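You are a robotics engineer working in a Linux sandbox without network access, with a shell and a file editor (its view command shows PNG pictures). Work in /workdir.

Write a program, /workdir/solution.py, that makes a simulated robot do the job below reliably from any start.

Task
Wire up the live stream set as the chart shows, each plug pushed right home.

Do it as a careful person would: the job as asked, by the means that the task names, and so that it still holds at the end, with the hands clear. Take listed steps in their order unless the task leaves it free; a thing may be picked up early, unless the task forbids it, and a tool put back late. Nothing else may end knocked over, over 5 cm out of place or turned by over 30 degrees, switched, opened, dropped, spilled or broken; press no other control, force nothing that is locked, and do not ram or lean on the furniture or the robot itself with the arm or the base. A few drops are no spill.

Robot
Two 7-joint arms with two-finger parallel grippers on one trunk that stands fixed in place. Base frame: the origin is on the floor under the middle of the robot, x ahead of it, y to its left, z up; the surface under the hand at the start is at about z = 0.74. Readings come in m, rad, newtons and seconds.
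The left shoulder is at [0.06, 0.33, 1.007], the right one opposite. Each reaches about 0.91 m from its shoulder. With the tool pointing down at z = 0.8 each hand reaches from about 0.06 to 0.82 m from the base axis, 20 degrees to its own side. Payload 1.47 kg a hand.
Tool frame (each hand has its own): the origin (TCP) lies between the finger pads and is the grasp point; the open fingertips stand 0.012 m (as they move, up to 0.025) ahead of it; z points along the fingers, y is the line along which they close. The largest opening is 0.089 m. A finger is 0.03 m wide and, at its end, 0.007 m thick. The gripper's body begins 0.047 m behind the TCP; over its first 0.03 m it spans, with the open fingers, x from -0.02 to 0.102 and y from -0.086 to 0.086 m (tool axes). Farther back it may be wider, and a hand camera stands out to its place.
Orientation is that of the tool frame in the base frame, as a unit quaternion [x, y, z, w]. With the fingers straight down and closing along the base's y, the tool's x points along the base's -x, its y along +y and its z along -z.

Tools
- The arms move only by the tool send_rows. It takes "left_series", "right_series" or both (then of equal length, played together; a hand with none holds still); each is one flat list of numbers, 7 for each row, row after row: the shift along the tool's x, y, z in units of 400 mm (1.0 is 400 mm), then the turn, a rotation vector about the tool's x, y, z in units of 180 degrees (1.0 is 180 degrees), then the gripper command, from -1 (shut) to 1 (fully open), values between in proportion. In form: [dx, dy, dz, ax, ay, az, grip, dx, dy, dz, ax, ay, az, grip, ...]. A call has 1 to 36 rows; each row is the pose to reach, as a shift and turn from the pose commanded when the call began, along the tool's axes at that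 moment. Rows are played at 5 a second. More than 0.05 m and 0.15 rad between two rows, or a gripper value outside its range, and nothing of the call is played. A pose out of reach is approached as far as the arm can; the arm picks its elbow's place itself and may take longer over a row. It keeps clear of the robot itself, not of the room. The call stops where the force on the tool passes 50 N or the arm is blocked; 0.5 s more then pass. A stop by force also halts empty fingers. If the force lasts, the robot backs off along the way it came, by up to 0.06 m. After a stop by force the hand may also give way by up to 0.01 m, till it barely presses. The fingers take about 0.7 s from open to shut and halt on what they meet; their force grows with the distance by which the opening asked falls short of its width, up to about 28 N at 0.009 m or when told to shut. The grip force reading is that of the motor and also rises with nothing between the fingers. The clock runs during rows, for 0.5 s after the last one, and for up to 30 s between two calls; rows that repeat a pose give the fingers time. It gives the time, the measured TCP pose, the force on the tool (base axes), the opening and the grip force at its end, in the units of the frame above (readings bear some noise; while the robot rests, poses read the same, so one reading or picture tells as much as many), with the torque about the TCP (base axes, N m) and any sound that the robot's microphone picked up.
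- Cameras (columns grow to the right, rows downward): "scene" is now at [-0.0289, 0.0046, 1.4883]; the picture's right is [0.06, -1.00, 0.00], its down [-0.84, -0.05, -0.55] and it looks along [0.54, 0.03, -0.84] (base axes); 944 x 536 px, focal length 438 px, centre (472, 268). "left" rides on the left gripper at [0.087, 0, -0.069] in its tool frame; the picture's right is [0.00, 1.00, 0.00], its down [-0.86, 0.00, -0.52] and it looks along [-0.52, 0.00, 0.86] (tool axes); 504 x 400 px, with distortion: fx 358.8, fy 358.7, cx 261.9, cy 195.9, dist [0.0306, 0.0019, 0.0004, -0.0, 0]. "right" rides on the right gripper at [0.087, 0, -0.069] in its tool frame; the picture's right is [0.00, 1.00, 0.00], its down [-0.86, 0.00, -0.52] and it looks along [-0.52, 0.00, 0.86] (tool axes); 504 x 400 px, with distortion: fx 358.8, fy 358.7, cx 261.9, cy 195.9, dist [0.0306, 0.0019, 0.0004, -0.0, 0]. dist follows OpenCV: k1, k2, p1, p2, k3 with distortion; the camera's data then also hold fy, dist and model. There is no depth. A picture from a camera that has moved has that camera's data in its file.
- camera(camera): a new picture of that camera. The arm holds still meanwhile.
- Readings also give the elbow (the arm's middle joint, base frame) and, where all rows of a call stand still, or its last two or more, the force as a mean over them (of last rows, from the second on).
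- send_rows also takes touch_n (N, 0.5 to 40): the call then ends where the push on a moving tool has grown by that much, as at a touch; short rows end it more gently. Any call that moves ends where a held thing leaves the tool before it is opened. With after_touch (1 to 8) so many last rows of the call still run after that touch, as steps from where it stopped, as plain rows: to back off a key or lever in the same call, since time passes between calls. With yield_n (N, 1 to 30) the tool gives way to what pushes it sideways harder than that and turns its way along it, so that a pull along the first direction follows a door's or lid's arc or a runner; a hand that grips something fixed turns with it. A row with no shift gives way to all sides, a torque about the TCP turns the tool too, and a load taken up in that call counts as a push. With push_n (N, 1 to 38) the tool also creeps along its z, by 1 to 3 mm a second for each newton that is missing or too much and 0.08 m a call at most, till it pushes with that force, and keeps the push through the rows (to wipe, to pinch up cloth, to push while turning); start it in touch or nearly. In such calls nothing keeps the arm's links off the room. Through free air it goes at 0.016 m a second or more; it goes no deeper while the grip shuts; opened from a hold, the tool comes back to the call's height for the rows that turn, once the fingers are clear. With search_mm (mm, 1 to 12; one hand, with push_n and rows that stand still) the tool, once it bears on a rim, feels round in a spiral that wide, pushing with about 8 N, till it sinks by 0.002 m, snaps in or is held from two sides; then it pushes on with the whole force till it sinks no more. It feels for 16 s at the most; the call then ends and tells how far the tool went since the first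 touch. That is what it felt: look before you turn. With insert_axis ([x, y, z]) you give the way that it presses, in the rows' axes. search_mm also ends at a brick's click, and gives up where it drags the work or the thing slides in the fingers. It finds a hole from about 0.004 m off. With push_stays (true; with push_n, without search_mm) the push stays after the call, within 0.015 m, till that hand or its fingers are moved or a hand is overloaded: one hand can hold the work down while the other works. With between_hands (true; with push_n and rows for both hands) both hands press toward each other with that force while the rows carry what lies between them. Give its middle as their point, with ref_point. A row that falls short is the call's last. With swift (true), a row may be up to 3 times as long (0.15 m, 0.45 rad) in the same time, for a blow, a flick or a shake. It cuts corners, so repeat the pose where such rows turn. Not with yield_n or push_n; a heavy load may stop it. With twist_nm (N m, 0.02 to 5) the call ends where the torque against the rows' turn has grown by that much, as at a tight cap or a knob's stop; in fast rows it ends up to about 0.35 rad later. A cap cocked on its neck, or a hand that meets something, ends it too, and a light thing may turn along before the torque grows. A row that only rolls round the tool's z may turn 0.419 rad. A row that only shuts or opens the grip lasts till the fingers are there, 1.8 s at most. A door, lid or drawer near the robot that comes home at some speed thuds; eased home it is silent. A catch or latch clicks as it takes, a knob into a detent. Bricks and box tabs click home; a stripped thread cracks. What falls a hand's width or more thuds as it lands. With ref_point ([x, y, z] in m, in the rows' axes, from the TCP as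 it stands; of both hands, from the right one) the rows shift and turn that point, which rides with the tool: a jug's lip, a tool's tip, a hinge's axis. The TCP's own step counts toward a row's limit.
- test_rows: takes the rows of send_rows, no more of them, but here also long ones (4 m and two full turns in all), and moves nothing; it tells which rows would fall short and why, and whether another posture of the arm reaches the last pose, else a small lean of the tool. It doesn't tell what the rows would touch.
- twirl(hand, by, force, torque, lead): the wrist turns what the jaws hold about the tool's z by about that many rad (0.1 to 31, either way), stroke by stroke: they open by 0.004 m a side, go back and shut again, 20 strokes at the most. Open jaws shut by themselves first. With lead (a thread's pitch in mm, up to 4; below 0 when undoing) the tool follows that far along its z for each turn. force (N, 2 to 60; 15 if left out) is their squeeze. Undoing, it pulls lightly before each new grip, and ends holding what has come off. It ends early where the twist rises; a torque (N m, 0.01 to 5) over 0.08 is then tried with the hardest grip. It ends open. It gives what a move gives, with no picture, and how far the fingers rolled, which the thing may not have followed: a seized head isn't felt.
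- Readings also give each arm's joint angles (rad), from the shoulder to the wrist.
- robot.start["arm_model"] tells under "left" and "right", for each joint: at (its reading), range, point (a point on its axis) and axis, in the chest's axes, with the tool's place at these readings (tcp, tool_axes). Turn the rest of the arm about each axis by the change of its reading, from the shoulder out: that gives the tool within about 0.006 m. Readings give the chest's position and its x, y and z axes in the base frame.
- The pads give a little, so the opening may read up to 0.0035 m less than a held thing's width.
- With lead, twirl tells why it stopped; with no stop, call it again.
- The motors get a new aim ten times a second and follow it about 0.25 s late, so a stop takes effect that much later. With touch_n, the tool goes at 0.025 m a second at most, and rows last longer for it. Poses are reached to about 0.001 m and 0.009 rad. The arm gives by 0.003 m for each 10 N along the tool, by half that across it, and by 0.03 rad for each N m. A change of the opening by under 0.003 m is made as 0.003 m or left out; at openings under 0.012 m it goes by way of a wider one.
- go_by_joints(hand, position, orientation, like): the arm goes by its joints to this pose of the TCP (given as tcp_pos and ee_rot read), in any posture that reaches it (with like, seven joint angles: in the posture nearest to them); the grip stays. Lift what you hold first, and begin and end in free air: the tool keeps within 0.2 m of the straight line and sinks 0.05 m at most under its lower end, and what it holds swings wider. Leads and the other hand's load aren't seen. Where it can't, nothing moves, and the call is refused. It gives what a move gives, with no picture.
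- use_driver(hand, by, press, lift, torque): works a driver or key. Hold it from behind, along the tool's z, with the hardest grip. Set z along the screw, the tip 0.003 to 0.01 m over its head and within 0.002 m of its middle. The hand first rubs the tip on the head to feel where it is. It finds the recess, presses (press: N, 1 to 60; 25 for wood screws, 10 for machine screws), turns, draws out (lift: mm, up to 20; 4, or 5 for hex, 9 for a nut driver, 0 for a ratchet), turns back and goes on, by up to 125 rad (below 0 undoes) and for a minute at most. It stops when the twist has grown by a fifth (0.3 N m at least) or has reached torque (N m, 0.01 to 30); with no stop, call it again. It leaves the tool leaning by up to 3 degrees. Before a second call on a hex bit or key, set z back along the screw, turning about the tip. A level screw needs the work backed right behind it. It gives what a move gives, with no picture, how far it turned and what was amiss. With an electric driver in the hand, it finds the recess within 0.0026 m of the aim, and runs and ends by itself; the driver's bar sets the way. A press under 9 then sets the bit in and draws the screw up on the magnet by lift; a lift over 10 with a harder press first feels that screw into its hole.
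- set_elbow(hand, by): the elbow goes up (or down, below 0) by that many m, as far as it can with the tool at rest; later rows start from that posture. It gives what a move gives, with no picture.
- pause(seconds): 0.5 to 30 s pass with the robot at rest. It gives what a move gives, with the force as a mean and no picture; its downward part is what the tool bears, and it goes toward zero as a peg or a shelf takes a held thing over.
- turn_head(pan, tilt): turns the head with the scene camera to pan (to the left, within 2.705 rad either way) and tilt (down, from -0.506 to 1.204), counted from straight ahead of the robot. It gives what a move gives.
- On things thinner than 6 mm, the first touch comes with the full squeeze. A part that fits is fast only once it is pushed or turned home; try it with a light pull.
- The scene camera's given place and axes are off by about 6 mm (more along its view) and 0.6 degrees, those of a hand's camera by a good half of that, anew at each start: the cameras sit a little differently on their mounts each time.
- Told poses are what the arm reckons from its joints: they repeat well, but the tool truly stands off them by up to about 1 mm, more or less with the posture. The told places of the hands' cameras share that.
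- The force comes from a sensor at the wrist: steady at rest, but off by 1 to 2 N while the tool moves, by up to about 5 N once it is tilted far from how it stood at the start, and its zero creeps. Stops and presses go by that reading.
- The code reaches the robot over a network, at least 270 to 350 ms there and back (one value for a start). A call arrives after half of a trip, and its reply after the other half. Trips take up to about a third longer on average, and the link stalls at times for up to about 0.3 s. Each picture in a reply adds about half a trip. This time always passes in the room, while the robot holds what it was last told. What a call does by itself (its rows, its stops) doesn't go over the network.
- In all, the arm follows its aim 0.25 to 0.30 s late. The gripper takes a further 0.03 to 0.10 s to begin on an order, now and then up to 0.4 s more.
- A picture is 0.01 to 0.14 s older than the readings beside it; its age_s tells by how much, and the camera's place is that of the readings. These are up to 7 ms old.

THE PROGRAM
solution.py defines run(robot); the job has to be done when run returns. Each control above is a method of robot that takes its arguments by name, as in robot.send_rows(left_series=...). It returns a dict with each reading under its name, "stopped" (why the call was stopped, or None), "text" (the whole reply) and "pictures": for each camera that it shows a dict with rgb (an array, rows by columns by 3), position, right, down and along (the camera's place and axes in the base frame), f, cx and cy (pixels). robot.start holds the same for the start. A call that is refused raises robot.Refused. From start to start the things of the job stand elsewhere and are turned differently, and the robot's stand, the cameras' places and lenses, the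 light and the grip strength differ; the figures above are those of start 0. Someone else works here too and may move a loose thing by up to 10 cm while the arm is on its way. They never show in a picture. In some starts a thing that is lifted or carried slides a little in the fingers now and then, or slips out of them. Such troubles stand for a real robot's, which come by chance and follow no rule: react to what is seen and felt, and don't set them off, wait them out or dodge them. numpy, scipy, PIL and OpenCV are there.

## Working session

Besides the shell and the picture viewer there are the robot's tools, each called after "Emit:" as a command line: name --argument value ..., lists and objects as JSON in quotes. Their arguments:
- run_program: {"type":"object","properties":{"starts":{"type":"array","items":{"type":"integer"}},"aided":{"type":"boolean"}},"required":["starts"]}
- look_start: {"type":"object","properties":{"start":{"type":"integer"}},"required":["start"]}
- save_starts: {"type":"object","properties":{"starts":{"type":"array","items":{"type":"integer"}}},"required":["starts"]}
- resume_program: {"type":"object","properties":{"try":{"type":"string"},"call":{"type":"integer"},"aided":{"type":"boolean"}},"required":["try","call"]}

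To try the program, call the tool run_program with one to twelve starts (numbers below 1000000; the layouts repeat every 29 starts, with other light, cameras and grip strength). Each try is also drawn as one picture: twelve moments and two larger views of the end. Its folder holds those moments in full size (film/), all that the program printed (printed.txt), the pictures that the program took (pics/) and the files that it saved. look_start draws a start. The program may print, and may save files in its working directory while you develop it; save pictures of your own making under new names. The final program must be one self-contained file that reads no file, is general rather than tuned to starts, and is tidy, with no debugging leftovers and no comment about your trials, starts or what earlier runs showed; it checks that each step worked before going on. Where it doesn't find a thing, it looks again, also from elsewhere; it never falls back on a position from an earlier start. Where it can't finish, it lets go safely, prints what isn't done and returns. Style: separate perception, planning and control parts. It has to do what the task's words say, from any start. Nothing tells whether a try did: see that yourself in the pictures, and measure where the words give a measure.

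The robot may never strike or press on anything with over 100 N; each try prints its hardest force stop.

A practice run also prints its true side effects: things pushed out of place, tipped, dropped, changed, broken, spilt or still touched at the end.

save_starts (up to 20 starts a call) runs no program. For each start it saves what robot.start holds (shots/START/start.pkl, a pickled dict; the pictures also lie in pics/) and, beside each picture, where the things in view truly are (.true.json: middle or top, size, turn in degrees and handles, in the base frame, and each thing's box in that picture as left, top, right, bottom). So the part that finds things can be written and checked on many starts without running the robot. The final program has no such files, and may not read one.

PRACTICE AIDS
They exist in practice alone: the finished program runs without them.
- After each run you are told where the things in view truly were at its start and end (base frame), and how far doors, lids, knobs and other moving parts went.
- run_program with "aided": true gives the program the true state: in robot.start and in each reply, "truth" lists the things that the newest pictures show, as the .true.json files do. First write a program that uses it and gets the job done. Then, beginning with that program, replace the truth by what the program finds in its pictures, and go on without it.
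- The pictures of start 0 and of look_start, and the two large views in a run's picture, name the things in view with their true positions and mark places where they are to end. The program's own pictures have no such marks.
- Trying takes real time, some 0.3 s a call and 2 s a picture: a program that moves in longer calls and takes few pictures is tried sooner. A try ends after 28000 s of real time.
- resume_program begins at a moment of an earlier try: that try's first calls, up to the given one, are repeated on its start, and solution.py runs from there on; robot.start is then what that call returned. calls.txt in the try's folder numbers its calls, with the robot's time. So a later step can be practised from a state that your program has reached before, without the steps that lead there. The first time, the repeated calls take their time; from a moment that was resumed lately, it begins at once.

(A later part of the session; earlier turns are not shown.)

```bash
cd /workdir; grep -n "^# Planning\|^# Control\|^class \|^def " solution.py | sed -n 60,200p
```

```text
972:def raised(pose):
977:def hand_points(opening):
991:def clearance(pose, opening, devices):
996:def forearm_end(hand, pose):
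1002:def spare_reach(hand, pose):
1008:def is_cramped(hand, pose, devices):
1015:def kept_clear(pose, devices):
1022:def hand_angles(hand, pose):
1029:def interpolate(hand, poses, step, turn_step=0.12):
1041:def route(hand, start, goal, devices):
1047:def plug_look_pose(place, offset, devices):
1052:def front_look_pose(place, yaw, distance, devices):
1057:def pair_up(links, plugs, devices):
1067:def cord_course(first, second):
1078:def burying(first, second, loose):
1085:def fencing(first, second, errands):
1097:class Grasp:
1109:def finger_room(cords, width, needed):
1127:def pinch(ends, width, skew, cords, lead):
1139:def body_grasps(plug, cords, lean):
1159:def cord_grasps(plug, cords):
1169:def shortlist(grasps, devices):
1179:def firm_grasps(plug, cords, devices, lean):
1183:def room_behind(pose, plug, cords):
1191:def loose_grasps(plug, cords, devices, by_cord):
1200:def socket_grasp(kind, plug_pose, lean):
1207:def lay_down_poses(plug, seat, trailing):
1223:def resting_places(view, plug, grasp, seat, devices, anchor=None):
1248:def spread_out(poses):
1257:def would_hook(plug, cords):
1263:def drawn_out(pose, plug, cords, devices):
1271:def backed_off(pose, start):
1277:def over_table(pose):
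1282:def pressing_poses(hand, device, label):
1304:def waiting_pose(hand, device, devices):
1310:def approaches(hand, start, pose):
1317:def steadying_ways(hand, start, device, label, devices, other_hand):
1343:def arm_give(hand, place):
1351:class Effort:
1369:def stroke(kind, start, load, advance, swings, rocking):
1381:def rocked_poses(kind, plug_pose, rocking=1.0):
1386:def may_stick_in(seat, plug):
1392:def has_entered(kind, gap):
1396:def stays_in(kind, gap):
1401:# Control
1418:class Setback(Exception):
1422:class Arm:
1557:class Job:
2189:def run(robot):
```

```bash
cd /workdir; sed -n 1100,1600p solution.py
```

```text
    hold: Pose               # the plug in the hand's frame, once the fingers have squared it up
    cost: float
    free: bool               # no other cord is in the fingers' way
    firm: bool               # fit to push the plug home with

    def hand_at(self, plug_pose):
        return plug_pose @ self.hold.inverse()


def finger_room(cords, width, needed):
    """The best gap for one finger beside a thing: (cost, gap, whether no cord is in its way).

    The cords are points seen from the middle of the fingers' ends, with y toward this finger. A lead that is off
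    the table is held by a socket, and pressing on it would lever its plug out: the cost of that is infinite.
    """
    along, out, height = abs(cords[:, 0]), cords[:, 1] - width / 2, cords[:, 2]
    options = []
    for spare, cost in ((5 * MM, 0.0), (3.5 * MM, 0.3), (2.5 * MM, 0.8), (1.7 * MM, 1.5)):
        gap = needed + spare
        at_end = (along < FINGER_WIDTH / 2 + 1.5 * MM) & (out < gap + FINGER_THICKNESS + 1.5 * MM)
        at_joint = (along < 9 * MM) & (out < gap + 16 * MM) & (height > 10 * MM)
        blocking = height[(at_end | at_joint) & (out > -width / 2) & (height > -1.5 * MM)]
        harmful = np.sum(blocking > 16 * MM) >= 5
        options.append((np.inf if harmful else cost + 0.5 * len(blocking), gap, len(blocking) < 5))
    return min(options)


def pinch(ends, width, skew, cords, lead):
    """How the fingers fit about a piece of a lead: (the hand's pose, its opening, a cost, whether they are free)."""
    own = ends.to_inner(cords[lead])
    local = np.vstack([own[abs(own[:, 1]) > width / 2 + 3 * MM],
                       *(ends.to_inner(points) for other, points in cords.items() if other != lead)])
    needed = FINGER_WIDTH / 2 * np.tan(abs(skew)) + width / 2 * (1 / np.cos(skew) - 1)
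    (left_cost, left, left_free), (right_cost, right, right_free) = (
        finger_room(local * [1, side, 1], width, needed) for side in (1, -1))
    pose = ends.ahead(0.0, (left - right) / 2, FINGER_LENGTH)
    return pose, width + left + right, left_cost + right_cost, left_free and right_free


def body_grasps(plug, cords, lean):
    """All ways to take a plug by its body. The hand tilts with a plug that doesn't lie level."""
    pitch = -np.arcsin(plug.pose.axes[2, 0])
    tilt = np.clip(pitch, *TILTS)
    for skew, setback, lift in product(SKEWS, FIRM_SETBACKS + LOOSE_SETBACKS, (1.5 * MM, 4.8 * MM)):
        behind = setback + FINGER_WIDTH / 2
        spot = Pose(plug.pose.to_outer([-behind, 0.0, 0.0]), turn(plug.pose.yaw + skew, tilt - lean))
        lowest = TABLE_Z + lift + abs(np.sin(tilt - lean)) * FINGER_WIDTH / 2
        depth = min((spot.pos[2] - lowest) / np.cos(tilt - lean), 6.5 * MM)      # of the fingers' ends, past its axis
        if depth > (0.5 * MM if plug.kind.is_round else -1.5 * MM):
            ends = spot.ahead(0.0, 0.0, -depth)
            pose, opening, cost, free = pinch(ends, plug.kind.width, skew, cords, plug.lead)
            hold = ends.ahead(0.0, 0.0, FINGER_LENGTH).inverse() @ Pose(spot.pos, turn(ends.yaw, pitch)).ahead(behind)
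            cost += abs(skew) / (8 * DEG) + abs(setback - FIRM_SETBACKS[0]) / (4 * MM) + lift / (1.5 * MM)
            held = min(depth / np.tan(lean + 0.01) if plug.kind.is_round else np.inf, FINGER_WIDTH / 2)
            held += min(plug.kind.length - behind, FINGER_WIDTH / 2)
            firm = free and setback in FIRM_SETBACKS and abs(pitch - tilt) < 10 * DEG and held > 9 * MM
            yield Grasp(pose, opening, hold, cost, free, firm)


def cord_grasps(plug, cords):
    """All ways to take a plug by its cord, which is reckoned to pull straight."""
    pieces = follow_cord(plug, cords[plug.lead])
    steps = np.diff([pose.pos[:2] for pose in (plug.pose, *pieces)], axis=0)
    for piece, behind in list(zip(pieces, np.cumsum(np.linalg.norm(steps, axis=1))))[1:]:
        pose, opening, cost, free = pinch(piece.ahead(0.0, 0.0, 0.5 * MM), CORD_WIDTH + 3 * MM, 0.0, cords, plug.lead)
        hold = level_hand([behind, 0.0, plug.kind.height / 2 - FINGER_LENGTH])
        yield Grasp(pose, opening, hold, cost + (behind - plug.kind.length / 2) / (6 * MM), free, False)


def shortlist(grasps, devices):
    """The best of some grasps for each turn of the wrist, as far as they keep off the devices; best first."""
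    chosen = []
    for grasp in sorted(grasps, key=lambda grasp: (not grasp.free, grasp.cost)):
        if (grasp.cost < np.inf and all(abs(wrap(grasp.pose.yaw - other.pose.yaw)) > 8 * DEG for other in chosen)
                and clearance(grasp.pose, grasp.opening, devices) > 3 * MM):
            chosen.append(grasp)
    return chosen


def firm_grasps(plug, cords, devices, lean):
    return shortlist((grasp for grasp in body_grasps(plug, cords, lean) if grasp.firm), devices)


def room_behind(pose, plug, cords):
    """How far a hand that holds a lead can draw it back before the fingers meet another one."""
    others = np.vstack([points for lead, points in cords.items() if lead != plug.lead])
    ahead, left, _ = level_hand(pose.pos, plug.pose.yaw).to_inner(others).T
    distances = np.sort(-ahead[(ahead < 0) & (abs(left) < 0.014)])
    return distances[10] - FINGER_WIDTH / 2 if len(distances) > 10 else np.inf


def loose_grasps(plug, cords, devices, by_cord):
    """Ways to take a plug that will do to move it, with the hand either way round; best behind any crossing."""
    grasps = [replace(grasp, firm=False, cost=grasp.cost + 8 * (room_behind(grasp.pose, plug, cords) < 0.03))
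              for grasp in (*cord_grasps(plug, cords), *(() if by_cord else body_grasps(plug, cords, 0.0)))]
    about = Pose(np.zeros(3), turn(np.pi))
    turned = [replace(grasp, pose=grasp.pose @ about, hold=about @ grasp.hold, cost=grasp.cost + 4) for grasp in grasps]
    return shortlist(grasps + turned, devices)


def socket_grasp(kind, plug_pose, lean):
    """The way to take a plug that sticks in its socket."""
    ends = plug_pose.ahead(-FIRM_SETBACKS[0] - FINGER_WIDTH / 2, 0.0, -5 * MM).pos
    pose = Pose(ends, turn(plug_pose.yaw, -lean)).ahead(0.0, 0.0, FINGER_LENGTH)
    return Grasp(pose, kind.width + 0.012, pose.inverse() @ plug_pose, 0.0, True, True)


def lay_down_poses(plug, seat, trailing):
    """Where a plug might be put down: (cost, pose). Best before its socket, else back from where it lies.

    One that trails on the table can only be drawn back.
    """
    def lying(place, yaw):
        return Pose(np.r_[place[:2], TABLE_Z + plug.kind.height / 2], turn(yaw))
    distances = () if trailing else np.arange(0.04, 0.27, 0.02)
    for distance, left, swing in product(distances, np.arange(-0.16, 0.161, 0.02), (0.0, 0.7, -0.7)):
        place = seat.to_outer([-plug.kind.pin_length - distance, left, 0.0])
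        yield np.hypot(distance - 0.07, left) + 0.06 * abs(swing), lying(place, seat.yaw + swing)
    for back, swing in product(np.arange(0.02, 0.17, 0.02), np.arange(-90, 91, 15) * DEG):
        pose = lying(plug.pose.pos, plug.pose.yaw + swing).ahead(-back)
        yield 0.35 + abs(back - 0.08) + 0.06 * abs(wrap(pose.yaw - seat.yaw)), pose


def resting_places(view, plug, grasp, seat, devices, anchor=None):
    """Poses for a held plug on a free part of the table; best first.

    The anchor is the lead's other plug, if that sits in a socket and mustn't be tugged at.
    """
    hand = grasp.hold.inverse().pos
    slack = max(abs(hand[0]) - plug.kind.length - SLEEVE_LENGTH, 0.0)        # the more, the more the plug strays
    areas = (((-0.015 - 0.2 * slack, 0.0), np.add((0.033, 0.028), 0.2 * slack)),     # about the plug,
             ((-0.075, 0.0), (0.027, 0.008)), (hand, (0.02, 0.028)))                 # its cord and the fingers
    room = np.hstack([table_grid(middle, reach, 2 * MM, 0.0).reshape(1, -1, 3) for middle, reach in areas])
    table_edge = np.mean([device.x for device in devices]) - FREE_DEPTH

    def suits_anchor(pose):
        return (np.linalg.norm(raised(grasp.hand_at(pose)).pos - anchor.tail) < CORD_LENGTH - slack - 0.02
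                and np.linalg.norm((plug.at(pose).middle - anchor.tail)[:2]) > 0.05)
    others, places = view.other_leads(plug.lead), []
    for cost, pose in lay_down_poses(plug, seat, trailing=slack > 0.06):
        points = pose.to_outer(room)
        if ((anchor is None or suits_anchor(pose)) and points[..., 0].min() > table_edge
                and min(device.distance(points) for device in devices) > 0.015):
            taken = np.sum([view.sample(others, points + height * UP) for height in (0.0, 0.02)])
            places.append((cost + taken / 400, pose))
    return [pose for _, pose in sorted(places, key=lambda place: place[0])]


def spread_out(poses):
    """Of some poses, those that aren't much like an earlier one."""
    kept = []
    for pose in poses:
        if all(np.linalg.norm(pose.change_to(other) / ([0.035] * 3 + [0.4] * 3)) > 1 for other in kept):
            kept.append(pose)
            yield pose


def would_hook(plug, cords):
    """Whether a cord lies across a plug's pin."""
    ahead, left, _ = plug.pose.to_inner(np.vstack(list(cords.values()))).T
    return np.sum((abs(left) < 6 * MM) & (ahead > -FIRM_SETBACKS[-1]) & (ahead < plug.kind.pin_length + 3 * MM)) > 10


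def drawn_out(pose, plug, cords, devices):
    """Where a hand goes first with a plug, to draw it from under any cord instead of lifting that."""
    room = room_behind(pose, plug, cords) if np.linalg.norm(pose.pos - plug.pose.pos) < 0.12 else 0.0
    poses = (pose.shifted(0.012 * UP - distance * heading(plug.pose.yaw))
             for distance in (0.05, 0.035, 0.02) if distance < room + 0.01)
    return next((drawn for drawn in poses if clearance(drawn, 0.03, devices) > 0.01), pose)


def backed_off(pose, start):
    """A pose a little back toward where the hand came from."""
    way = start.pos - pose.pos
    return pose.shifted(way * 0.03 / max(np.linalg.norm(way), 0.03))


def over_table(pose):
    """A hand's pose at the height where its fingers just clear the table, also once they have opened a little."""
    return pose.shifted((TABLE_Z + 3 * MM - pose.to_outer(hand_points(0.02))[:, 2].min()) * UP)


def pressing_poses(hand, device, label):
    """Ways to set the shut fingers on a device's top, leaning in from the hand's own side: (cost, pose).

    The nearer they are to the line on which the plug is pushed, the less the device can swing round.
    """
    kind, fingers = device.kind, hand_points(0.0)[hand_points(0.0)[:, 2] < -0.02]
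    edge = kind.width / 2 - 10 * MM
    spots = box_points(((10 * MM, kind.depth - 0.02), (-edge, edge), (FRONT_TOP, FRONT_TOP)), (5, 7, 1))
    for bearing, lean, spin in product((90, 100, 110, 120, 130), (25, 40, 50, 58, 65), range(0, 151, 15)):
        tilt = Rotation.from_rotvec(lean * DEG * heading((bearing * SIDE[hand] + 90) * DEG))
        axes = tilt.as_matrix() @ turn(spin * DEG * SIDE[hand])
        ends = fingers @ axes.T
        lowest = ends[ends[:, 2] < ends[:, 2].min() + 2 * MM].mean(axis=0)
        for spot in spots:
            off_line = abs(spot[1] + kind.socket(label).offset)
            pose = Pose(device.frame.to_outer(spot) - lowest, axes)
            spare = spare_reach(hand, pose)
            if spare > 0:
                yield (off_line / 0.04 + abs(spot[0] - kind.depth / 2) / 0.06 + lean / 60 + spin / 180
                       + max(0.035 - spare, 0.0) / (8 * MM)), pose


def waiting_pose(hand, device, devices):
    """Where a hand waits that is to hold a device: before the row, well to its own side of the other hand."""
    aside = max(device.y * SIDE[hand] + 0.32, 0.0)
    return level_hand([min(other.x for other in devices) - 0.10, aside * SIDE[hand], 0.90], 45 * DEG * SIDE[hand])


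def approaches(hand, start, pose):
    """Ways to a pose on a device: from the start to a place before it, one beside it, one just over it, and onto it."""
    hover = pose.shifted(0.012 * UP)
    for beside in (hover.shifted([-0.02, 0.05 * SIDE[hand], 0.013]), hover.ahead(0.0, 0.0, 0.07)):
        yield [start, beside.shifted([-0.08, 0.0, 0.015]), beside, hover, pose]


def steadying_ways(hand, start, device, label, devices, other_hand):
    """Ways to poses in which a hand can hold a device down, clear of the points of the other hand; best first."""
    other_hand, hand_shape = KDTree(other_hand), hand_points(0.0)

    def room(pose):
        return other_hand.query(pose.to_outer(hand_shape), distance_upper_bound=0.05)[0].min()

    def fits(pose):
        points = pose.to_outer(hand_shape)
        return (points[:, 2].min() > TABLE_Z + 0.055 and points[:, 0].max() < device.x + device.kind.depth
                and device.distance(points + 6 * MM * UP) > 4.5 * MM
                and all(other.distance(points[hand_shape[:, 2] > 0]) > 8 * MM for other in devices))

    def is_free(way):
        return all(room(step) > HAND_MARGIN and clearance(step, 0.0, devices) > 6 * MM
                   for step in interpolate(hand, way[:-1], 0.015))
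    options = [(cost + max(0.03 - room(pose), 0.0) / (6 * MM), pose)
               for cost, pose in pressing_poses(hand, device, label) if fits(pose) and room(pose) > HAND_MARGIN]
    offered = []
    for _, pose in sorted(options, key=lambda option: option[0]):
        if all(np.linalg.norm(pose.change_to(other)[3:]) > 12 * DEG for other in offered):
            for way in islice(filter(is_free, approaches(hand, start, pose)), 1):
                offered.append(pose)
                yield way


def arm_give(hand, place):
    """How far an arm gives for each newton, as a matrix: most in the direction in which it swings sideways."""
    reach = place - SHOULDER[hand]
    axes = turn(np.arctan2(reach[1], reach[0]))
    return axes @ np.diag([0.42, 0.85, 0.3]) @ axes.T * MM


@dataclass(frozen=True)
class Effort:
    """How a plug is pushed."""
    forces: tuple            # the next one is used after each stroke that gains little
    bearing: float           # a downward force on the plug, with which its device clings better to the table
    rocking: float           # as a share of the full swing
    creep: float             # how far the device may give way

    def bearing_on(self, kind):
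        """A round plug binds when it is borne down on, as it is even by the hand's own sag."""
        return self.bearing - 3.0 * kind.is_round


GENTLE = Effort((9.0, 11.0), 0.0, 1.0, 1.5 * MM)
BEARING_DOWN = Effort((11.0, 14.0, 17.0, 20.0), 12.0, 1.0, 3 * MM)
STEADIED = Effort((14.0, 18.0, 22.0, 26.0, 26.0), 0.0, 0.5, 5 * MM)
UNSTEADIED = Effort((14.0, 17.0, 20.0, 23.0), 18.0, 0.5, 8 * MM)


def stroke(kind, start, load, advance, swings, rocking):
    """Poses of a plug that is pushed on while it is rocked, which eases it in before its device slides away.

    The push builds up at once by the load (a shift), and goes on evenly by the advance.
    """
    swing = rocking * np.array([0.195, 0.0, 0.0] if kind.is_round else [0.0, 0.06, 0.0])
    pivot, rows = 3.5 * MM, 8 * swings
    return [start.shifted(load * min(row / 3, 1.0)).ahead(pivot + advance * row / rows)
            .nudged(np.r_[0.0, 0.0, 0.0, swing * np.sin(row * np.pi / 4)]).ahead(-pivot)
            for row in range(1, rows + 1)]


def rocked_poses(kind, plug_pose, rocking=1.0):
    """The farthest poses that pushing a plug home calls for."""
    return stroke(kind, plug_pose.ahead(8 * MM), 0.0, 0.0, 1, rocking)[1::4]


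def may_stick_in(seat, plug):
    """Whether a plug that was taken to lie on the table is too near to a socket for that."""
    ahead, left, _ = seat.to_inner(plug.middle)
    return ahead > -0.025 and abs(left) < 0.035


def has_entered(kind, gap):
    return gap < kind.pin_length - 1.5 * MM


def stays_in(kind, gap):
    return gap < kind.pin_length - (4.5 if kind.is_round else 3.0) * MM


# =============================================================================
# Control
# =============================================================================

TOOL_IN_HAND = Pose(np.zeros(3), np.diag([-1.0, 1.0, -1.0]))
ROW_UNITS = np.array([0.4] * 3 + [np.pi] * 3)
MAX_ROWS = 36
REST_POSTURE = (-0.1, -0.7, -0.4, 2.55, -0.3, 1.3, -2.2)     # joint angles at the parking place
REACHING_POSTURE = (0.0, 0.4, 0.4, 2.0, -0.15, 1.0, -2.0)    # and with the elbow up and forward
STEADYING_FORCE = 22.0
SNAG_FORCE, BUMP_FORCE = 4.0, 15.0   # a cord has caught on another; the hand has met something solid
HOME_GAP = 0.7 * MM          # a plug that is seen nearer than this is home
LOOSENED_GAP = 2.2 * MM      # one that was felt to be home counts as home up to this
MAX_FETCHES, MAX_REGRIPS = 14, 8     # how often one plug is taken up from the table, and in its socket
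FAIR_SHOVE = 0.012           # a device that has been pushed farther than this is drawn back, and then held
MAX_SHOVE = 0.040            # and one that has gone this far all the same is left alone


class Setback(Exception):
    """A step didn't work out, and the plug has to be taken up anew."""


class Arm:
    """One arm with its gripper and camera."""

    def __init__(self, robot, name):
        self.robot, self.name = robot, name
        self.snapped = False         # whether a plug was heard to snap home
        self.read(robot.start)
        self.aim, self.asked_opening, self.free_force = self.pose, MAX_OPENING, self.force
        self.camera_fix = Pose(np.zeros(3), np.eye(3))
        self.white, self.view = None, None

    @property
    def load(self):
        """The force with which the hand pushes."""
        return self.free_force - self.force

    @property
    def holds_plug(self):
        return self.asked_opening == 0.0 and self.opening > 6 * MM

    def listen(self, reply):
        self.snapped |= "snap" in str(reply.get("heard"))

    def read(self, reply):
        axes = Rotation.from_quat(reply[self.name + "_ee_rot"]).as_matrix()
        self.pose = Pose(np.array(reply[self.name + "_tcp_pos"]), axes) @ TOOL_IN_HAND
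        self.force = np.array(reply[self.name + "_contact_force"])
        self.opening = reply[self.name + "_width"]
        self.joints = np.array(reply[self.name + "_joint angles"])
        self.listen(reply)

    def series(self, poses):
        start, grip = self.aim @ TOOL_IN_HAND, 2 * self.asked_opening / MAX_OPENING - 1
        rows = [np.r_[start.change_to(pose @ TOOL_IN_HAND) / ROW_UNITS, grip] for pose in poses]
        return {self.name + "_series": np.concatenate(rows).tolist()}

    def can_reach(self, poses):
        path = interpolate(self.name, [self.aim, *poses], 0.5, 1.5)
        verdict = self.robot.test_rows(**self.series(path))
        return "every row is in reach" in verdict

    def play(self, poses, **options):
        """Send poses as rows. Returns why the arm was stopped, or None."""
        while poses:
            within = [np.linalg.norm(self.aim.change_to(pose)[3:]) < 2.6 for pose in poses[:MAX_ROWS]]
            count = (within + [False]).index(False)
            reply = self.robot.send_rows(**self.series(poses[:count]), **options)
            self.read(reply)
            if reply["stopped"]:
                self.aim = self.pose
                return reply["stopped"]
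            fell_short = "out of reach" in reply["text"]
            self.aim, poses = self.pose if fell_short else poses[count - 1], poses[count:]
        return None

    def move(self, *waypoints, step=0.04, opening=None, settle=1, **options):
        """Go through waypoints in free air. The next move is reckoned from where this one really ends."""
        if opening is not None:
            self.asked_opening = opening
        path = interpolate(self.name, [self.aim, *waypoints], step)
        stopped = self.play(path + path[-1:] * settle, **options)
        if stopped:
            raise Setback(f"the {self.name} hand was stopped: {stopped}")
        self.aim, self.free_force = self.pose, self.force

    def swing_to(self, pose, posture):
        """Go to a pose by the joints, to get there in about this posture. Where that is refused, stay."""
        tool = pose @ TOOL_IN_HAND
        with suppress(self.robot.Refused):
            self.read(self.robot.go_by_joints(hand=self.name, position=tool.pos.tolist(), like=list(posture),
                                              orientation=Rotation.from_matrix(tool.axes).as_quat().tolist()))
        self.aim = self.pose

    def mend_posture(self):
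        """At the parking place: unwind the shoulder, if it has come round toward where its joints end."""
        if abs(self.joints - REST_POSTURE)[[0, 2]].max() > 0.6:
            self.swing_to(self.aim, REST_POSTURE)

    def feel_through(self, *waypoints, force, step=4 * MM):
        """Go slowly through waypoints, until the hand meets that force. Tells whether it did."""
        return self.play(interpolate(self.name, [self.aim, *waypoints], step), touch_n=force) is not None

    def grip(self, opening):
        self.asked_opening = opening
        self.play([self.aim] * 3)

    def shift_for(self, force):
        """The change of aim that makes the hand push with this force on what it touches."""
        return arm_give(self.name, self.pose.pos) @ (force - self.load)

    def press_down(self, force):
        """Build up a downward force on what the hand touches. Tells whether that bears it."""
        start = self.pose.pos
        for _ in range(10):
            shift = self.shift_for(-1.15 * force * UP) * [0.4, 0.4, 1.0]      # propped up, the arm is stiffer sideways
            shift *= min(6 * MM / np.linalg.norm(shift), 1.0)
            if self.play(interpolate(self.name, [self.aim, self.aim.shifted(shift)], 2 * MM)):
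                return False
            if np.linalg.norm(self.pose.pos - start) > 8 * MM:
                return False
            if -self.load[2] > force:
                break
        return True

    def relax(self):
        """Stop pushing."""
        if np.linalg.norm(self.load) > 3:
            self.play(interpolate(self.name, [self.aim, self.pose], 3 * MM))

    def picture(self):
        reply = self.robot.camera(camera=self.name)
        self.listen(reply)
        return reply["pictures"][self.name]

    def look(self):
        picture = self.picture()
        self.view = View(picture, told_camera_pose(picture) @ self.camera_fix, self.white)
        self.view.hide_fingers(self.pose @ TOOL_IN_HAND, self.opening)
        return self.view

    def calibrate(self):
        """Find how the camera sits on the hand, by looking at the fingers against the table."""
        for x, y in ((0.40, 0.30), (0.43, 0.20), (0.39, 0.38)):
            shots = []
            for opening in (MAX_OPENING, 0.04):
                self.move(level_hand([x, y * SIDE[self.name], 0.83]), opening=opening, settle=4)
                shots.append((self.picture(), self.opening))
            self.white = table_white(shots[0][0])
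            told = (self.pose @ TOOL_IN_HAND).inverse() @ told_camera_pose(shots[-1][0])
            mount = calibrate_mount(shots, told)
            if mount is not None:
                self.camera_fix = told.inverse() @ mount
                return


class Job:
    """The wiring job, with what is known of the set so far."""

    def __init__(self, robot):
        self.robot = robot
        self.arms = {name: Arm(robot, name) for name in HANDS}
        self.devices = {}
        self.gaps = {}               # for each plug that is in its socket, how far it is from home
        self.felt_home = set()       # the links whose plugs have snapped in, or have stood the hardest push
        self.loosened = set()        # the links whose plugs were home once, and may not snap again
        self.swapped = set()         # the links at which the hands change parts, as the helping one found no hold
        self.fetches, self.regrips = Counter(), Counter()
        self.shoved = Counter()      # for each device, how far it has been pushed back
        self.doubts = []             # plugs at which something went wrong
        self.scene_fix = np.zeros(6)
        self.scene = None

    @property
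    def obstacles(self):
        return list(self.devices.values())

    def neighbours(self, link):
        return [device for name, device in self.devices.items() if name != link.device]

    def seat(self, link):
        return self.devices[link.device].seat(link.label)

    def seated(self, link):
        return Plug(link.lead, link.kind, self.seat(link))

    def anchor(self, link):
        return self.seated(link.mate) if link.mate in self.gaps else None

    def empty_links(self, lead):
        return [link for link in CHART if link.lead == lead and link not in self.gaps]

    def unfinished(self):
        return [link for link in CHART if link not in self.felt_home and self.gaps.get(link, np.inf) >= HOME_GAP]

    def has_tries_left(self, link):
        return self.regrips[link] < MAX_REGRIPS if link in self.gaps else self.fetches[link] < MAX_FETCHES

    def other(self, arm):
        return next(other for other in self.arms.values() if other is not arm)
```

```bash
cd /workdir; sed -n 1600,1900p solution.py
```

```text
        return next(other for other in self.arms.values() if other is not arm)

    # ---- Getting about

    def park(self, arm):
        goal = parking_pose(arm.name)
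        if np.linalg.norm(arm.pose.pos - goal.pos) > 0.02:
            arm.move(*route(arm.name, arm.aim, goal, self.obstacles), opening=MAX_OPENING, settle=0)
            arm.mend_posture()

    def travel(self, arm, goal, **options):
        self.park(self.other(arm))
        arm.move(*route(arm.name, arm.aim, goal, self.obstacles), **options)

    def in_reach(self, arm, poses):
        self.park(self.other(arm))
        return arm.can_reach(poses)

    def let_go(self, arm):
        arm.relax()
        arm.grip(min(max(arm.opening + 0.012, 0.02), MAX_OPENING))
        arm.move(raised(arm.aim), step=0.02, settle=0)

    def withdraw(self, arm):
        """Leave the wiring slowly, and shed a cord that is felt to hang on the fingers."""
        start = arm.aim
        for twist in (0.0, 0.7, 1.4):
            turned = kept_clear(Pose(start.pos, turn(start.yaw + twist * SIDE[arm.name])), self.obstacles)
            arm.move(turned, opening=MAX_OPENING, settle=4)
            if not arm.feel_through(turned.shifted([min(0.36 - turned.pos[0], 0.0), 0.0, 0.15]), force=4, step=0.02):
                return
            arm.move(turned, opening=0.04)

    # ---- Looking round

    def look_from(self, arm, pose):
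        self.travel(arm, pose, opening=MAX_OPENING)
        return arm.look()

    def look_at_scene(self):
        for arm in self.arms.values():
            self.park(arm)
        picture = self.robot.camera(camera="scene")["pictures"]["scene"]
        self.scene = View(picture, told_camera_pose(picture).nudged(self.scene_fix), table_white(picture))

    def overviews(self):
        """Views of the table: first the head's of all of it, then the hands' piece by piece."""
        yield self.scene
        for y in (0.42, 0.25, 0.08, -0.08, -0.25, -0.42):
            yield self.look_from(self.arms[hand_for((0.0, y))], level_hand([0.40, y, 0.97]))

    def measure(self, rough, nearest=0.06):
        """Take a near look at a device. Tells whether it was found."""
        middle = rough.front_point(0.0, 0.0)
        for distance, left in ((nearest, 0.0), (nearest + 0.02, 0.04), (nearest + 0.02, -0.04)):
            pose = front_look_pose(middle, rough.yaw / 2, distance, self.obstacles).ahead(0.0, left, 0.01)
            device = measure_device(self.look_from(self.arms[hand_for(middle)], pose), rough, 0.04)
            if device is not None:
                self.devices[device.kind.name] = device
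                return True
        return False

    def survey(self, names):
        """Find these devices, wherever they stand now."""
        missing = set(names)
        for view in self.overviews():
            rough = {name: device for name, device in find_devices(view).items() if name in missing}
            self.devices.update(rough)
            missing -= {name for name, device in rough.items() if self.measure(device)}
            if view is self.scene and len(rough) == len(DEVICES) and not missing:
                self.scene_fix += scene_correction(view, rough, self.devices)
            if not missing:
                return
        raise Setback("not found: " + ", ".join(sorted(missing)))

    def look_round(self):
        """Take a new picture of the whole table, and find again any device that has been moved."""
        before = self.scene
        self.look_at_scene()
        lost = [device.kind.name for device in self.obstacles
                if has_moved(before, self.scene, device) and not self.measure(device, nearest=0.11)]
        if lost:
            self.survey(lost)

    # ---- Choosing a plug

    def loose_plugs(self, view, lead, least_score):
        """The plugs of a lead that a view shows outside the sockets, by the link that each is to make."""
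        links = self.empty_links(lead)
        matches = find_plugs(view, lead, {link.kind for link in links}, (0.50, 0.0), (0.26, 0.66), 2 * MM)
        matches.sort(key=lambda match: 0.1 * self.doubt(match[1]) - match[0])
        return pair_up(links, [plug for score, plug in matches if score > least_score], self.devices)

    def doubt(self, plug):
        return sum(other.lead == plug.lead and np.linalg.norm(other.middle - plug.middle) < 0.02
                   for other in self.doubts)

    def reluctance(self, link, loose, view):
        """Why not to take a plug next: it has given trouble, it is hemmed in, or its cord would hinder others."""
        mate = link.mate
        buried = burying(self.seated(link), loose.get(mate, self.seated(mate)), loose.values())
        out_of_turn = 0.0 if mate in self.gaps else 0.5 if CHART.index(link) < CHART.index(mate) else 1.2
        hemmed_in = min(crowding(view, loose[link]) / 0.1, 1.0)
        errands = [(plug, self.seat(other)) for other, plug in loose.items()]
        fence = fencing(self.seated(link), self.seated(mate), errands) * (5.0 if mate in self.gaps else 1.0)
        trouble = 3 * (self.fetches[link] // 2)
        return trouble + 4 * hemmed_in + 2 * buried + fence + out_of_turn + 0.02 * CHART.index(link)

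    def hide_known(self, view):
        """Hide the devices and the plugs in them, but not the empty sockets, from which a plug may hang."""
        for device in self.obstacles:
            view.hide_device(device, 4 * MM)
        for link in set(CHART) - set(self.gaps):
            view.hide(self.seated(link).corners(0.012), hidden=False)
        for link, gap in self.gaps.items():
            view.hide(self.seated(link).at(self.seat(link).ahead(-gap)).corners(4 * MM))

    def choose_plug(self, links):
        """The loose plug to go on with, and its link. If none shows clearly, a half hidden one will do."""
        self.look_round()
        for least_score in (0.55, 0.42):
            for view in self.overviews():
                self.hide_known(view)
                loose = {link: plug for lead in sorted({link.lead for link in links})
                         for link, plug in self.loose_plugs(view, lead, least_score) if link in links}
                if loose:
                    link = min(loose, key=lambda link: self.reluctance(link, loose, view))
                    return link, loose[link]
        raise Setback("no loose plug is in sight")

    # ---- Picking it up

    def look_about(self, arm, place, offsets):
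        return [self.look_from(arm, plug_look_pose(place, offset, self.obstacles)) for offset in offsets]

    def examine(self, arm, rough):
        """Look at a plug from three sides. Returns the views, the plug, and whether they agree on how it lies."""
        kinds = {link.kind for link in self.empty_links(rough.lead)}
        views = self.look_about(arm, rough.middle, PLUG_LOOKS[:1])
        near = [plug for _, plug in find_plugs(views[0], rough.lead, kinds, rough.middle, (0.02, 0.02), 1 * MM)
                if np.linalg.norm(plug.middle - rough.middle) < 0.03]
        if not near:
            raise Setback("the plug isn't where it was seen")
        views += self.look_about(arm, near[0].middle, PLUG_LOOKS[1:])
        plug = measure_plug(views, near[0], kinds)
        return views, plug or near[0], plug is not None

    def arms_for(self, link):
        """Both arms, the better for this socket first. A flat plug's hand has to leave the other room on the device."""
        outward = 0.0 if link.kind.is_round else -2 * DEVICES[link.device].socket(link.label).offset
        first = self.arms[hand_for(self.seat(link).ahead(0.0, outward).pos)]
        return (self.other(first), first) if link in self.swapped else (first, self.other(first))

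    def stances(self, link, leans):
        """The arms and the leans of their hands with which to work at a socket; last those that are cramped there."""
        def cramped(stance):
            arm, lean = stance
            pushing = socket_grasp(link.kind, self.seat(link).ahead(8 * MM), lean)
            return is_cramped(arm.name, pushing.pose, self.obstacles)
        return sorted(product(self.arms_for(link), leans), key=cramped)

    def plan_firm_grasp(self, link, plug, cords):
        """An arm and a grasp with which a plug can be taken and pushed home, or None."""
        seat = self.seat(link)
        for arm, lean in self.stances(link, LEANS):
            for grasp in firm_grasps(plug, cords, self.obstacles, lean):
                if self.in_reach(arm, [raised(grasp.pose), grasp.pose, raised(grasp.hand_at(seat)),
                                       *map(grasp.hand_at, rocked_poses(link.kind, seat))]):
                    return arm, grasp
        return None

    def places_for(self, link, plug, grasp):
        places = resting_places(self.scene, plug, grasp, self.seat(link), self.obstacles, self.anchor(link))
        return list(islice(spread_out(places), 8))

    def can_put_down(self, arm, grasp, place, before=()):
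        goal = over_table(grasp.hand_at(place))
        return clearance(goal, 0.03, self.obstacles) > 5 * MM and self.in_reach(arm, [*before, raised(goal), goal])

    def plan_laying_out(self, link, plug, cords, unclear):
        """An arm, a grasp and a place with which a plug can be moved to where it is easier to take, or None.

        If it is unclear how the plug lies, it is taken by its cord and set down aslant, to fall on a broad side.
        """
        slant = 35 * DEG if unclear and not link.kind.is_round else 0.0
        for grasp in loose_grasps(plug, cords, self.obstacles, by_cord=unclear):
            drawn = drawn_out(grasp.pose, plug, cords, self.obstacles)
            taking = [raised(grasp.pose), grasp.pose, drawn, raised(drawn)]
            places = self.places_for(link, plug, grasp)
            arms = [arm for arm in self.arms_for(link) if places and self.in_reach(arm, taking)]
            for place, arm in product(places, arms):
                place = place.rolled(-slant * SIDE[arm.name])
                if self.can_put_down(arm, grasp, place, taking):
                    return arm, grasp, place
        return None

    def close_on(self, arm, grasp):
        hover = grasp.pose.ahead(0.0, 0.0, 0.025)
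        self.travel(arm, raised(hover), opening=grasp.opening, settle=0)
        arm.move(hover, step=0.02, touch_n=BUMP_FORCE)
        if np.linalg.norm(grasp.pose.to_inner(arm.pose.pos)[:2]) > 5 * MM:
            raise Setback("the hand doesn't get there")
        arm.feel_through(grasp.pose, force=6)
        if arm.pose.pos[2] - grasp.pose.pos[2] > 2 * MM:
            raise Setback("the fingers came down on something")
        arm.grip(0.0)
        if arm.opening < 1 * MM:
            raise Setback("the fingers shut on nothing")

    def pick_up(self, arm, plug, grasp):
        """Take a plug firmly. Returns the grasp as it has turned out."""
        self.close_on(arm, grasp)
        if abs(arm.opening - plug.kind.width) > 1 * MM:
            raise Setback("the fingers didn't shut on the plug alone")
        expected = (arm.pose @ grasp.hold).shifted(UP * (grasp.pose.pos[2] - arm.pose.pos[2]))
        held = measure_held(arm.look(), plug.at(expected), 0.3)
        if held is None:
            raise Setback("the plug isn't seen between the fingers")
        return replace(grasp, hold=arm.pose.inverse() @ held.pose)

    def draw_out(self, arm, plug, cords):
        start = arm.aim
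        if arm.feel_through(drawn_out(start, plug, cords, self.obstacles), force=SNAG_FORCE):
            arm.move(backed_off(arm.aim, start), step=0.01, settle=0)

    def lift(self, arm, plug, cords):
        """Raise a held plug. One whose lead is caught is put back, and tugged a little harder the next time."""
        if would_hook(plug, cords):
            self.draw_out(arm, plug, cords)
        start = arm.aim
        if arm.feel_through(raised(start), force=SNAG_FORCE + self.doubt(plug), step=0.02):
            arm.feel_through(start, force=SNAG_FORCE)
            raise Setback("the plug didn't come up freely")

    def put_down(self, arm, grasp, place):
        """Carry a plug to a place and leave it there. If its cord snags on the way, leave it short of that."""
        start, goal = arm.aim, over_table(grasp.hand_at(place))
        self.park(self.other(arm))
        if arm.feel_through(*route(arm.name, start, goal, self.obstacles)[:-1], force=SNAG_FORCE, step=0.02):
            goal = kept_clear(over_table(backed_off(arm.aim, start)), self.obstacles)
        arm.feel_through(goal, force=SNAG_FORCE)
        self.let_go(arm)

    def lay_out(self, arm, link, plug, views, unclear):
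        """Move a plug that can't be taken firmly as it lies: by its body if that is free, else by its cord."""
        cords = cord_tops(views + self.look_about(arm, plug.pose.ahead(-0.12).pos, PLUG_LOOKS), plug, 0.2)
        plan = self.plan_laying_out(link, plug, cords, unclear)
        if plan is None:
            raise Setback("no hand can take the plug")
        arm, grasp, place = plan
        self.close_on(arm, grasp)
        self.draw_out(arm, plug, cords)
        self.put_down(arm, grasp, place)

    # ---- Plugging it in

    def sight_socket(self, arm, link, grasp):
        """Carry the plug to its socket, and measure the device from beside it, where the fingers hide little."""
        for left in (0.05, -0.05, 0.07):
            before = self.seat(link).ahead(-link.kind.pin_length - 0.02, left * SIDE[arm.name])
            self.travel(arm, kept_clear(raised(grasp.hand_at(before)), self.obstacles), step=0.03)
            view, known = arm.look(), self.devices[link.device]
            device = measure_device(view, known, 0.11)
            if device is not None:
                self.devices[link.device] = device
                if np.hypot(device.x - known.x, device.y - known.y) < 0.015:
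                    return view
        raise Setback("the socket isn't where it was seen")

    def check_hold(self, arm, link, grasp, view):
        expected = self.seated(link).at(arm.pose @ grasp.hold)
        held = measure_held(view, expected, 2.0)
        if held is None or abs(arm.opening - link.kind.width) > 1 * MM:
            raise Setback("the plug has slipped")
        slid, tipped = np.linalg.norm(held.middle - expected.middle), expected.pose.change_to(held.pose)[4]
        if slid > 3 * MM or abs(tipped) > 7 * DEG:
            raise Setback("the plug has slid in the fingers")

    def felt_gap(self, arm, link, grasp):
        return -self.seat(link).to_inner((arm.pose @ grasp.hold).pos)[0]

    def watch_gap(self, arm, link, grasp, earlier_gap):
        """Look how far the held plug is from home. A device that can't be made out is taken to have given way."""
        known, earlier, view = self.devices[link.device], arm.view, arm.look()
        ahead, leftward, _ = self.seat(link).to_inner((arm.pose @ grasp.hold).pos)
        device = (track_front(earlier, view, known, link.label, leftward)
                  or refine_front(view, known, (4 * MM, 2.5 * MM), 1 * DEG)[0]
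                  or known.moved(max(earlier_gap + ahead, 0.0), 0.0))
        self.devices[link.device] = device
        self.shoved[link.device] += known.frame.to_inner(device.frame.pos)[0]
        felt = self.felt_gap(arm, link, grasp)
        seen = measure_gap(view, self.seated(link), felt, 0.2)
        return felt if seen is None else seen

    def push(self, arm, link, grasp, effort, force, advance, swings):
        seat = self.seat(link)
        crept = seat.pos[2] - (arm.pose @ grasp.hold).pos[2]      # a plug that is borne down on creeps up the pads
        grasp = replace(grasp, hold=grasp.hold.shifted(crept * UP))
        load = arm.shift_for(force * seat.axes[:, 0] - effort.bearing_on(link.kind) * UP)
        poses = stroke(link.kind, arm.aim @ grasp.hold, load, advance, swings, effort.rocking)
        stopped = not arm.holds_plug or arm.play([grasp.hand_at(pose) for pose in poses])
```

```bash
cd /workdir; sed -n 1900,2200p solution.py
```

```text
        stopped = not arm.holds_plug or arm.play([grasp.hand_at(pose) for pose in poses])
        if arm.snapped:
            self.felt_home.add(link)
        if stopped:
            raise Setback("the push was stopped" if arm.holds_plug else "the plug has slipped")

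    def work_in(self, arm, link, grasp, effort, gap):
        """Rock and push the held plug on till it snaps home or sticks, or something gives way. Returns the gap left."""
        start, lowest, level = self.seat(link).pos, arm.pose.pos[2] - max(effort.creep, 3 * MM), 0
        progress = 4 * MM if link.kind.is_round and effort is GENTLE else 1 * MM
        for _ in range(10):
            advance = np.clip(progress, 0.0, max(gap, 0.0)) + 0.8 * MM
            self.push(arm, link, grasp, effort, effort.forces[level], advance, 3)
            if arm.snapped:
                self.push(arm, link, grasp, effort, min(np.linalg.norm(arm.load), effort.forces[0]), 0.8 * MM, 1)
            before, gap = gap, self.watch_gap(arm, link, grasp, gap)
            progress = before - gap
            level += progress < 0.5 * MM
            gave_way = np.linalg.norm(self.seat(link).pos - start) > effort.creep or arm.pose.pos[2] < lowest
            if arm.snapped or level == len(effort.forces) or gave_way or gap < -2.5 * MM:
                break
        if effort is STEADIED and level == len(effort.forces) and gap < 1.5 * MM:
            self.felt_home.add(link)
        return gap

    def steadying_plans(self, arm, link, grasp, gap):
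        """How far to roll the held plug away from the other hand, and the way on which that can get onto the device."""
        helper, device = self.other(arm), self.devices[link.device]
        for roll in np.array((0.45, 0.25, 0.0) if link.kind.is_round else (0.0,)) * SIDE[helper.name]:
            home = self.seat(link).rolled(roll)
            pushed = (home.ahead(-gap), *rocked_poses(link.kind, home, STEADIED.rocking))
            poses = [grasp.hand_at(pose) for pose in pushed]
            room = min(clearance(pose, link.kind.width, self.neighbours(link)) for pose in poses)
            if roll == 0 or (room > 5 * MM and arm.can_reach(poses)):
                taken = np.vstack([pose.to_outer(hand_points(link.kind.width)) for pose in poses])
                ways = steadying_ways(helper.name, helper.aim, device, link.label, self.obstacles, taken)
                for way in islice(ways, 20):
                    if helper.can_reach([*interpolate(helper.name, way, 0.08, 0.25), way[-1].shifted(-0.015 * UP)]):
                        yield roll, way

    def roll_plug(self, arm, grasp, angle):
        if angle:
            plug = arm.aim @ grasp.hold
            arm.play([grasp.hand_at(plug.rolled(part)) for part in np.linspace(0.0, angle, 6)])

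    def steady(self, helper, way):
        """Set a hand's shut fingers on a device and press it onto the table. Tells whether that worked."""
        _, ready, beside, hover, pose = way
        helper.move(ready, opening=0.0, settle=2)
        touched = helper.feel_through(beside, hover, force=8, step=0.02)
        if touched or np.linalg.norm(helper.pose.pos - hover.pos) > 4 * MM:
            return False
        helper.free_force = helper.force
        helper.feel_through(pose.shifted(-8 * MM * UP), force=4)
        return abs(helper.pose.pos[2] - pose.pos[2]) < 6 * MM and helper.press_down(STEADYING_FORCE)

    def leave_device(self, helper, way):
        """Go back along a way, from the place on it that the hand is nearest to."""
        helper.relax()
        nearest = min(range(len(way) - 1), key=lambda index: np.linalg.norm(way[index].pos - helper.pose.pos))
        helper.move(way[nearest], step=0.01, settle=0)
        if nearest:
            helper.move(*way[nearest - 1::-1], step=0.03, settle=0)

    def work_steadied(self, arm, link, grasp, gap):
        """Push the held plug on while the other hand holds its device. Returns the gap left, or None if it can't."""
        helper = self.other(arm)
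        helper.swing_to(waiting_pose(helper.name, self.devices[link.device], self.obstacles), REACHING_POSTURE)
        for roll, way in islice(self.steadying_plans(arm, link, grasp, gap), 3):
            self.roll_plug(arm, grasp, roll)
            try:
                if self.steady(helper, way):
                    return self.work_in(arm, link, grasp, STEADIED, gap)
            finally:
                arm.relax()
                self.leave_device(helper, way)
                self.roll_plug(arm, grasp, -roll)
        return None

    def haul_back(self, arm, link, grasp, gap):
        """Draw a device back to its place by the held plug, for as long as that sticks in it. Returns the gap."""
        widest = gap + 1.5 * MM
        arm.relax()
        for _ in range(int(self.shoved[link.device] / (3 * MM))):
            arm.play(interpolate(arm.name, [arm.aim, arm.aim.shifted(-3 * MM * self.seat(link).axes[:, 0])], 1 * MM))
            gap = self.watch_gap(arm, link, grasp, gap)
            if gap > widest or np.linalg.norm(arm.load) > 9:
                break
        arm.relax()
        return gap

    def work_home(self, arm, link, grasp):
        """Push the held plug home, if need be while the other hand holds its device. Returns the gap that is left."""
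        gap = self.work_in(arm, link, grasp, GENTLE, self.felt_gap(arm, link, grasp))
        if link in self.felt_home or not has_entered(link.kind, gap) or (link in self.loosened and gap < 0.3 * MM):
            return gap
        binds = False                # a new grip frees a round plug that binds sooner than force does
        if self.shoved[link.device] > FAIR_SHOVE:
            gap = self.haul_back(arm, link, grasp, gap)
        else:
            gap = self.work_in(arm, link, grasp, BEARING_DOWN, gap)
            binds = link.kind.is_round and stays_in(link.kind, gap)
        if link in self.felt_home or (binds and self.regrips[link] % 2 == 0):
            return gap
        arm.relax()
        grasp = replace(grasp, hold=arm.pose.inverse() @ self.seat(link).ahead(-gap))
        left = self.work_steadied(arm, link, grasp, gap)
        self.park(self.other(arm))
        if left is None:
            self.swapped ^= {link}
            return gap if binds else self.work_in(arm, link, grasp, UNSTEADIED, gap)
        return left

    def draw_back(self, arm, link, grasp):
        """Draw the held plug clear of its socket. Tells whether it came, and wasn't held fast there."""
        arm.relax()
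        back = link.kind.pin_length + 13 * MM - self.felt_gap(arm, link, grasp)
        return back <= 0 or not arm.feel_through(arm.aim.shifted(-back * self.seat(link).axes[:, 0]), force=5)

    def plug_in(self, arm, link, grasp):
        kind, sighted = link.kind, None
        for offset in AIM_OFFSETS:
            if sighted is None or np.linalg.norm(self.seat(link).pos - sighted) > 2 * MM:
                self.check_hold(arm, link, grasp, self.sight_socket(arm, link, grasp))
                sighted = self.seat(link).pos
                arm.move(raised(grasp.hand_at(self.seat(link).ahead(-kind.pin_length - 13 * MM))), step=0.02, settle=0)
            far, near, close, home = (grasp.hand_at(self.seat(link).ahead(-gap, *offset))
                                      for gap in (*(kind.pin_length + np.array([13, 6, 3]) * MM), 0.0))
            arm.move(far, near, step=0.02, settle=2, touch_n=BUMP_FORCE)
            self.check_hold(arm, link, grasp, arm.look())
            arm.snapped = False
            arm.feel_through(close, home, force=6)
            if abs(arm.opening - kind.width) > 1.5 * MM:
                raise Setback("the plug has slipped")
            gap = self.felt_gap(arm, link, grasp)
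            if has_entered(kind, gap) or kind is USB_C:
                gap = self.work_home(arm, link, grasp)
            if link in self.felt_home or stays_in(kind, gap) or not self.draw_back(arm, link, grasp):
                self.gaps[link] = 0.0 if link in self.felt_home else max(gap, HOME_GAP)
                self.let_go(arm)
                return
        raise Setback("the plug doesn't find the socket")

    def lay_aside(self, arm, link, grasp):
        """Put a plug that is still in the fingers back on the table. Note one that may be left in its socket."""
        if arm.holds_plug and link not in self.felt_home and self.draw_back(arm, link, grasp):
            places = self.places_for(link, self.seated(link), grasp)
            place = next((place for place in places if self.can_put_down(arm, grasp, place)), grasp.pose @ grasp.hold)
            self.put_down(arm, grasp, place)
        elif has_entered(link.kind, self.felt_gap(arm, link, grasp)):
            self.gaps[link] = max(self.felt_gap(arm, link, grasp), HOME_GAP)

    def connect(self, link, rough):
        """Take a loose plug to its socket."""
        looker = self.arms[hand_for(self.seat(link).pos + rough.middle)]
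        views, plug, measured = self.examine(looker, rough)
        if plug.kind is not link.kind:
            link = next(other for other in self.empty_links(link.lead) if other.kind is plug.kind)
        cords, unclear = cord_tops(views, plug, 0.06), not measured or self.doubt(rough) % 3 == 2
        plan = None if unclear else self.plan_firm_grasp(link, plug, cords)
        if plan is None:
            self.lay_out(looker, link, plug, views, unclear)
            raise Setback("the plug had to be laid out first")
        arm, grasp = plan
        grasp = self.pick_up(arm, plug, grasp)
        self.lift(arm, plug, cords)
        try:
            self.plug_in(arm, link, grasp)
        except Setback:
            self.lay_aside(arm, link, grasp)
            raise

    # ---- Checking

    def inspect(self, link):
        """Look how far a plug is in its socket, and note it."""
        for distance, left in ((0.03, 0.0), (0.04, 0.04), (0.04, -0.04)):
            seat = self.seat(link)
            pose = front_look_pose(seat.ahead(0.0, left).pos, seat.yaw, distance, self.obstacles)
            view = self.look_from(self.arms[hand_for(seat.pos)], pose)
            device = measure_device(view, self.devices[link.device], 0.03)
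            if device is None:
                continue
            self.devices[link.device] = device
            gaps = (measure_gap(view, self.seated(link), expected, 0.38)
                    for expected in (self.gaps[link], *np.arange(0.0, link.kind.pin_length, 4 * MM)))
            gap = next((gap for gap in gaps if gap is not None), None)
            if gap is not None:
                self.gaps[link] = max(gap, 0.0)
                if gap > LOOSENED_GAP and link in self.felt_home:
                    self.felt_home.remove(link)
                    self.loosened.add(link)
                return
        if device is None:
            raise Setback("the socket can't be seen")
        del self.gaps[link]
        self.felt_home.discard(link)

    def plan_socket_grasp(self, link):
        """An arm and a grasp for a plug in its socket. The more the wrist leans back, the more room it leaves."""
        seat = self.seat(link)
        for arm, lean in self.stances(link, LEANS[::-1]):
            grasp = socket_grasp(link.kind, seat.ahead(-self.gaps[link]), lean)
            if self.in_reach(arm, [raised(grasp.pose), *map(grasp.hand_at, rocked_poses(link.kind, seat))]):
                return arm, grasp
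        raise Setback("no hand reaches the socket")

    def press_again(self, link):
        """Grip a plug that is partly in its socket, and work it home."""
        self.inspect(link)
        if link not in self.gaps or self.shoved[link.device] > MAX_SHOVE:
            return
        if self.gaps[link] < HOME_GAP and self.regrips[link] > 2:
            return
        arm, grasp = self.plan_socket_grasp(link)
        self.close_on(arm, grasp)
        arm.snapped = False
        arm.look()
        self.gaps[link] = max(self.work_home(arm, link, grasp), HOME_GAP)
        self.let_go(arm)

    # ---- The whole job

    def attempt(self, action, *arguments):
        """Do a step and return its result. After a setback, free the hands."""
        try:
            return action(*arguments)
        except (Setback, self.robot.Refused) as setback:
            print("Taking it up anew:", setback)
            self.free_hands()
        return None

    def free_hands(self):
        for arm in self.arms.values():
            if arm.pose.pos[2] < TRAVEL_Z - 5 * MM or arm.asked_opening == 0.0:
                self.let_go(arm)
            if arm.asked_opening < MAX_OPENING:
                self.withdraw(arm)

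    def step(self, links):
        """Bring one of these links nearer to being made."""
        started = [link for link in links if link in self.gaps]
        if started:
            self.regrips[started[0]] += 1
            self.attempt(self.press_again, started[0])
            return
        choice = self.attempt(self.choose_plug, links)
        if choice is None:
            self.fetches.update(links)
            return
        link, plug = choice
        if may_stick_in(self.seat(link), plug) and self.doubt(plug) % 3 == 0:
            self.gaps[link] = HOME_GAP       # until a near look at the socket shows otherwise
        else:
            self.attempt(self.connect, link, plug)
        self.fetches[link] += 1
        self.doubts.append(plug)

    def prepare(self):
        self.robot.turn_head(pan=0.0, tilt=0.9)
        for arm in self.arms.values():
            arm.move(level_hand([0.38, 0.30 * SIDE[arm.name], 0.98]), settle=0)
        for arm in self.arms.values():
            arm.calibrate()
        self.look_at_scene()
        self.survey(DEVICES)

    def stand_clear(self):
        self.free_hands()
        for arm in self.arms.values():
            self.park(arm)

    def do(self):
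        self.prepare()
        checked = False
        while True:
            links = [link for link in self.unfinished() if self.has_tries_left(link)]
            if links:
                self.step(links)
                checked = False
            elif checked:
                return
            else:
                self.attempt(self.look_round)
                for link in sorted(self.gaps, key=lambda link: -self.seat(link).pos[1]):
                    self.attempt(self.inspect, link)
                checked = True


def run(robot):
    job = Job(robot)
    for stage in (job.do, job.stand_clear):
        try:
            stage()
        except (Setback, robot.Refused) as trouble:
            print("Stopped:", trouble)
    for link in job.unfinished():
        print("Not done:", link)
```

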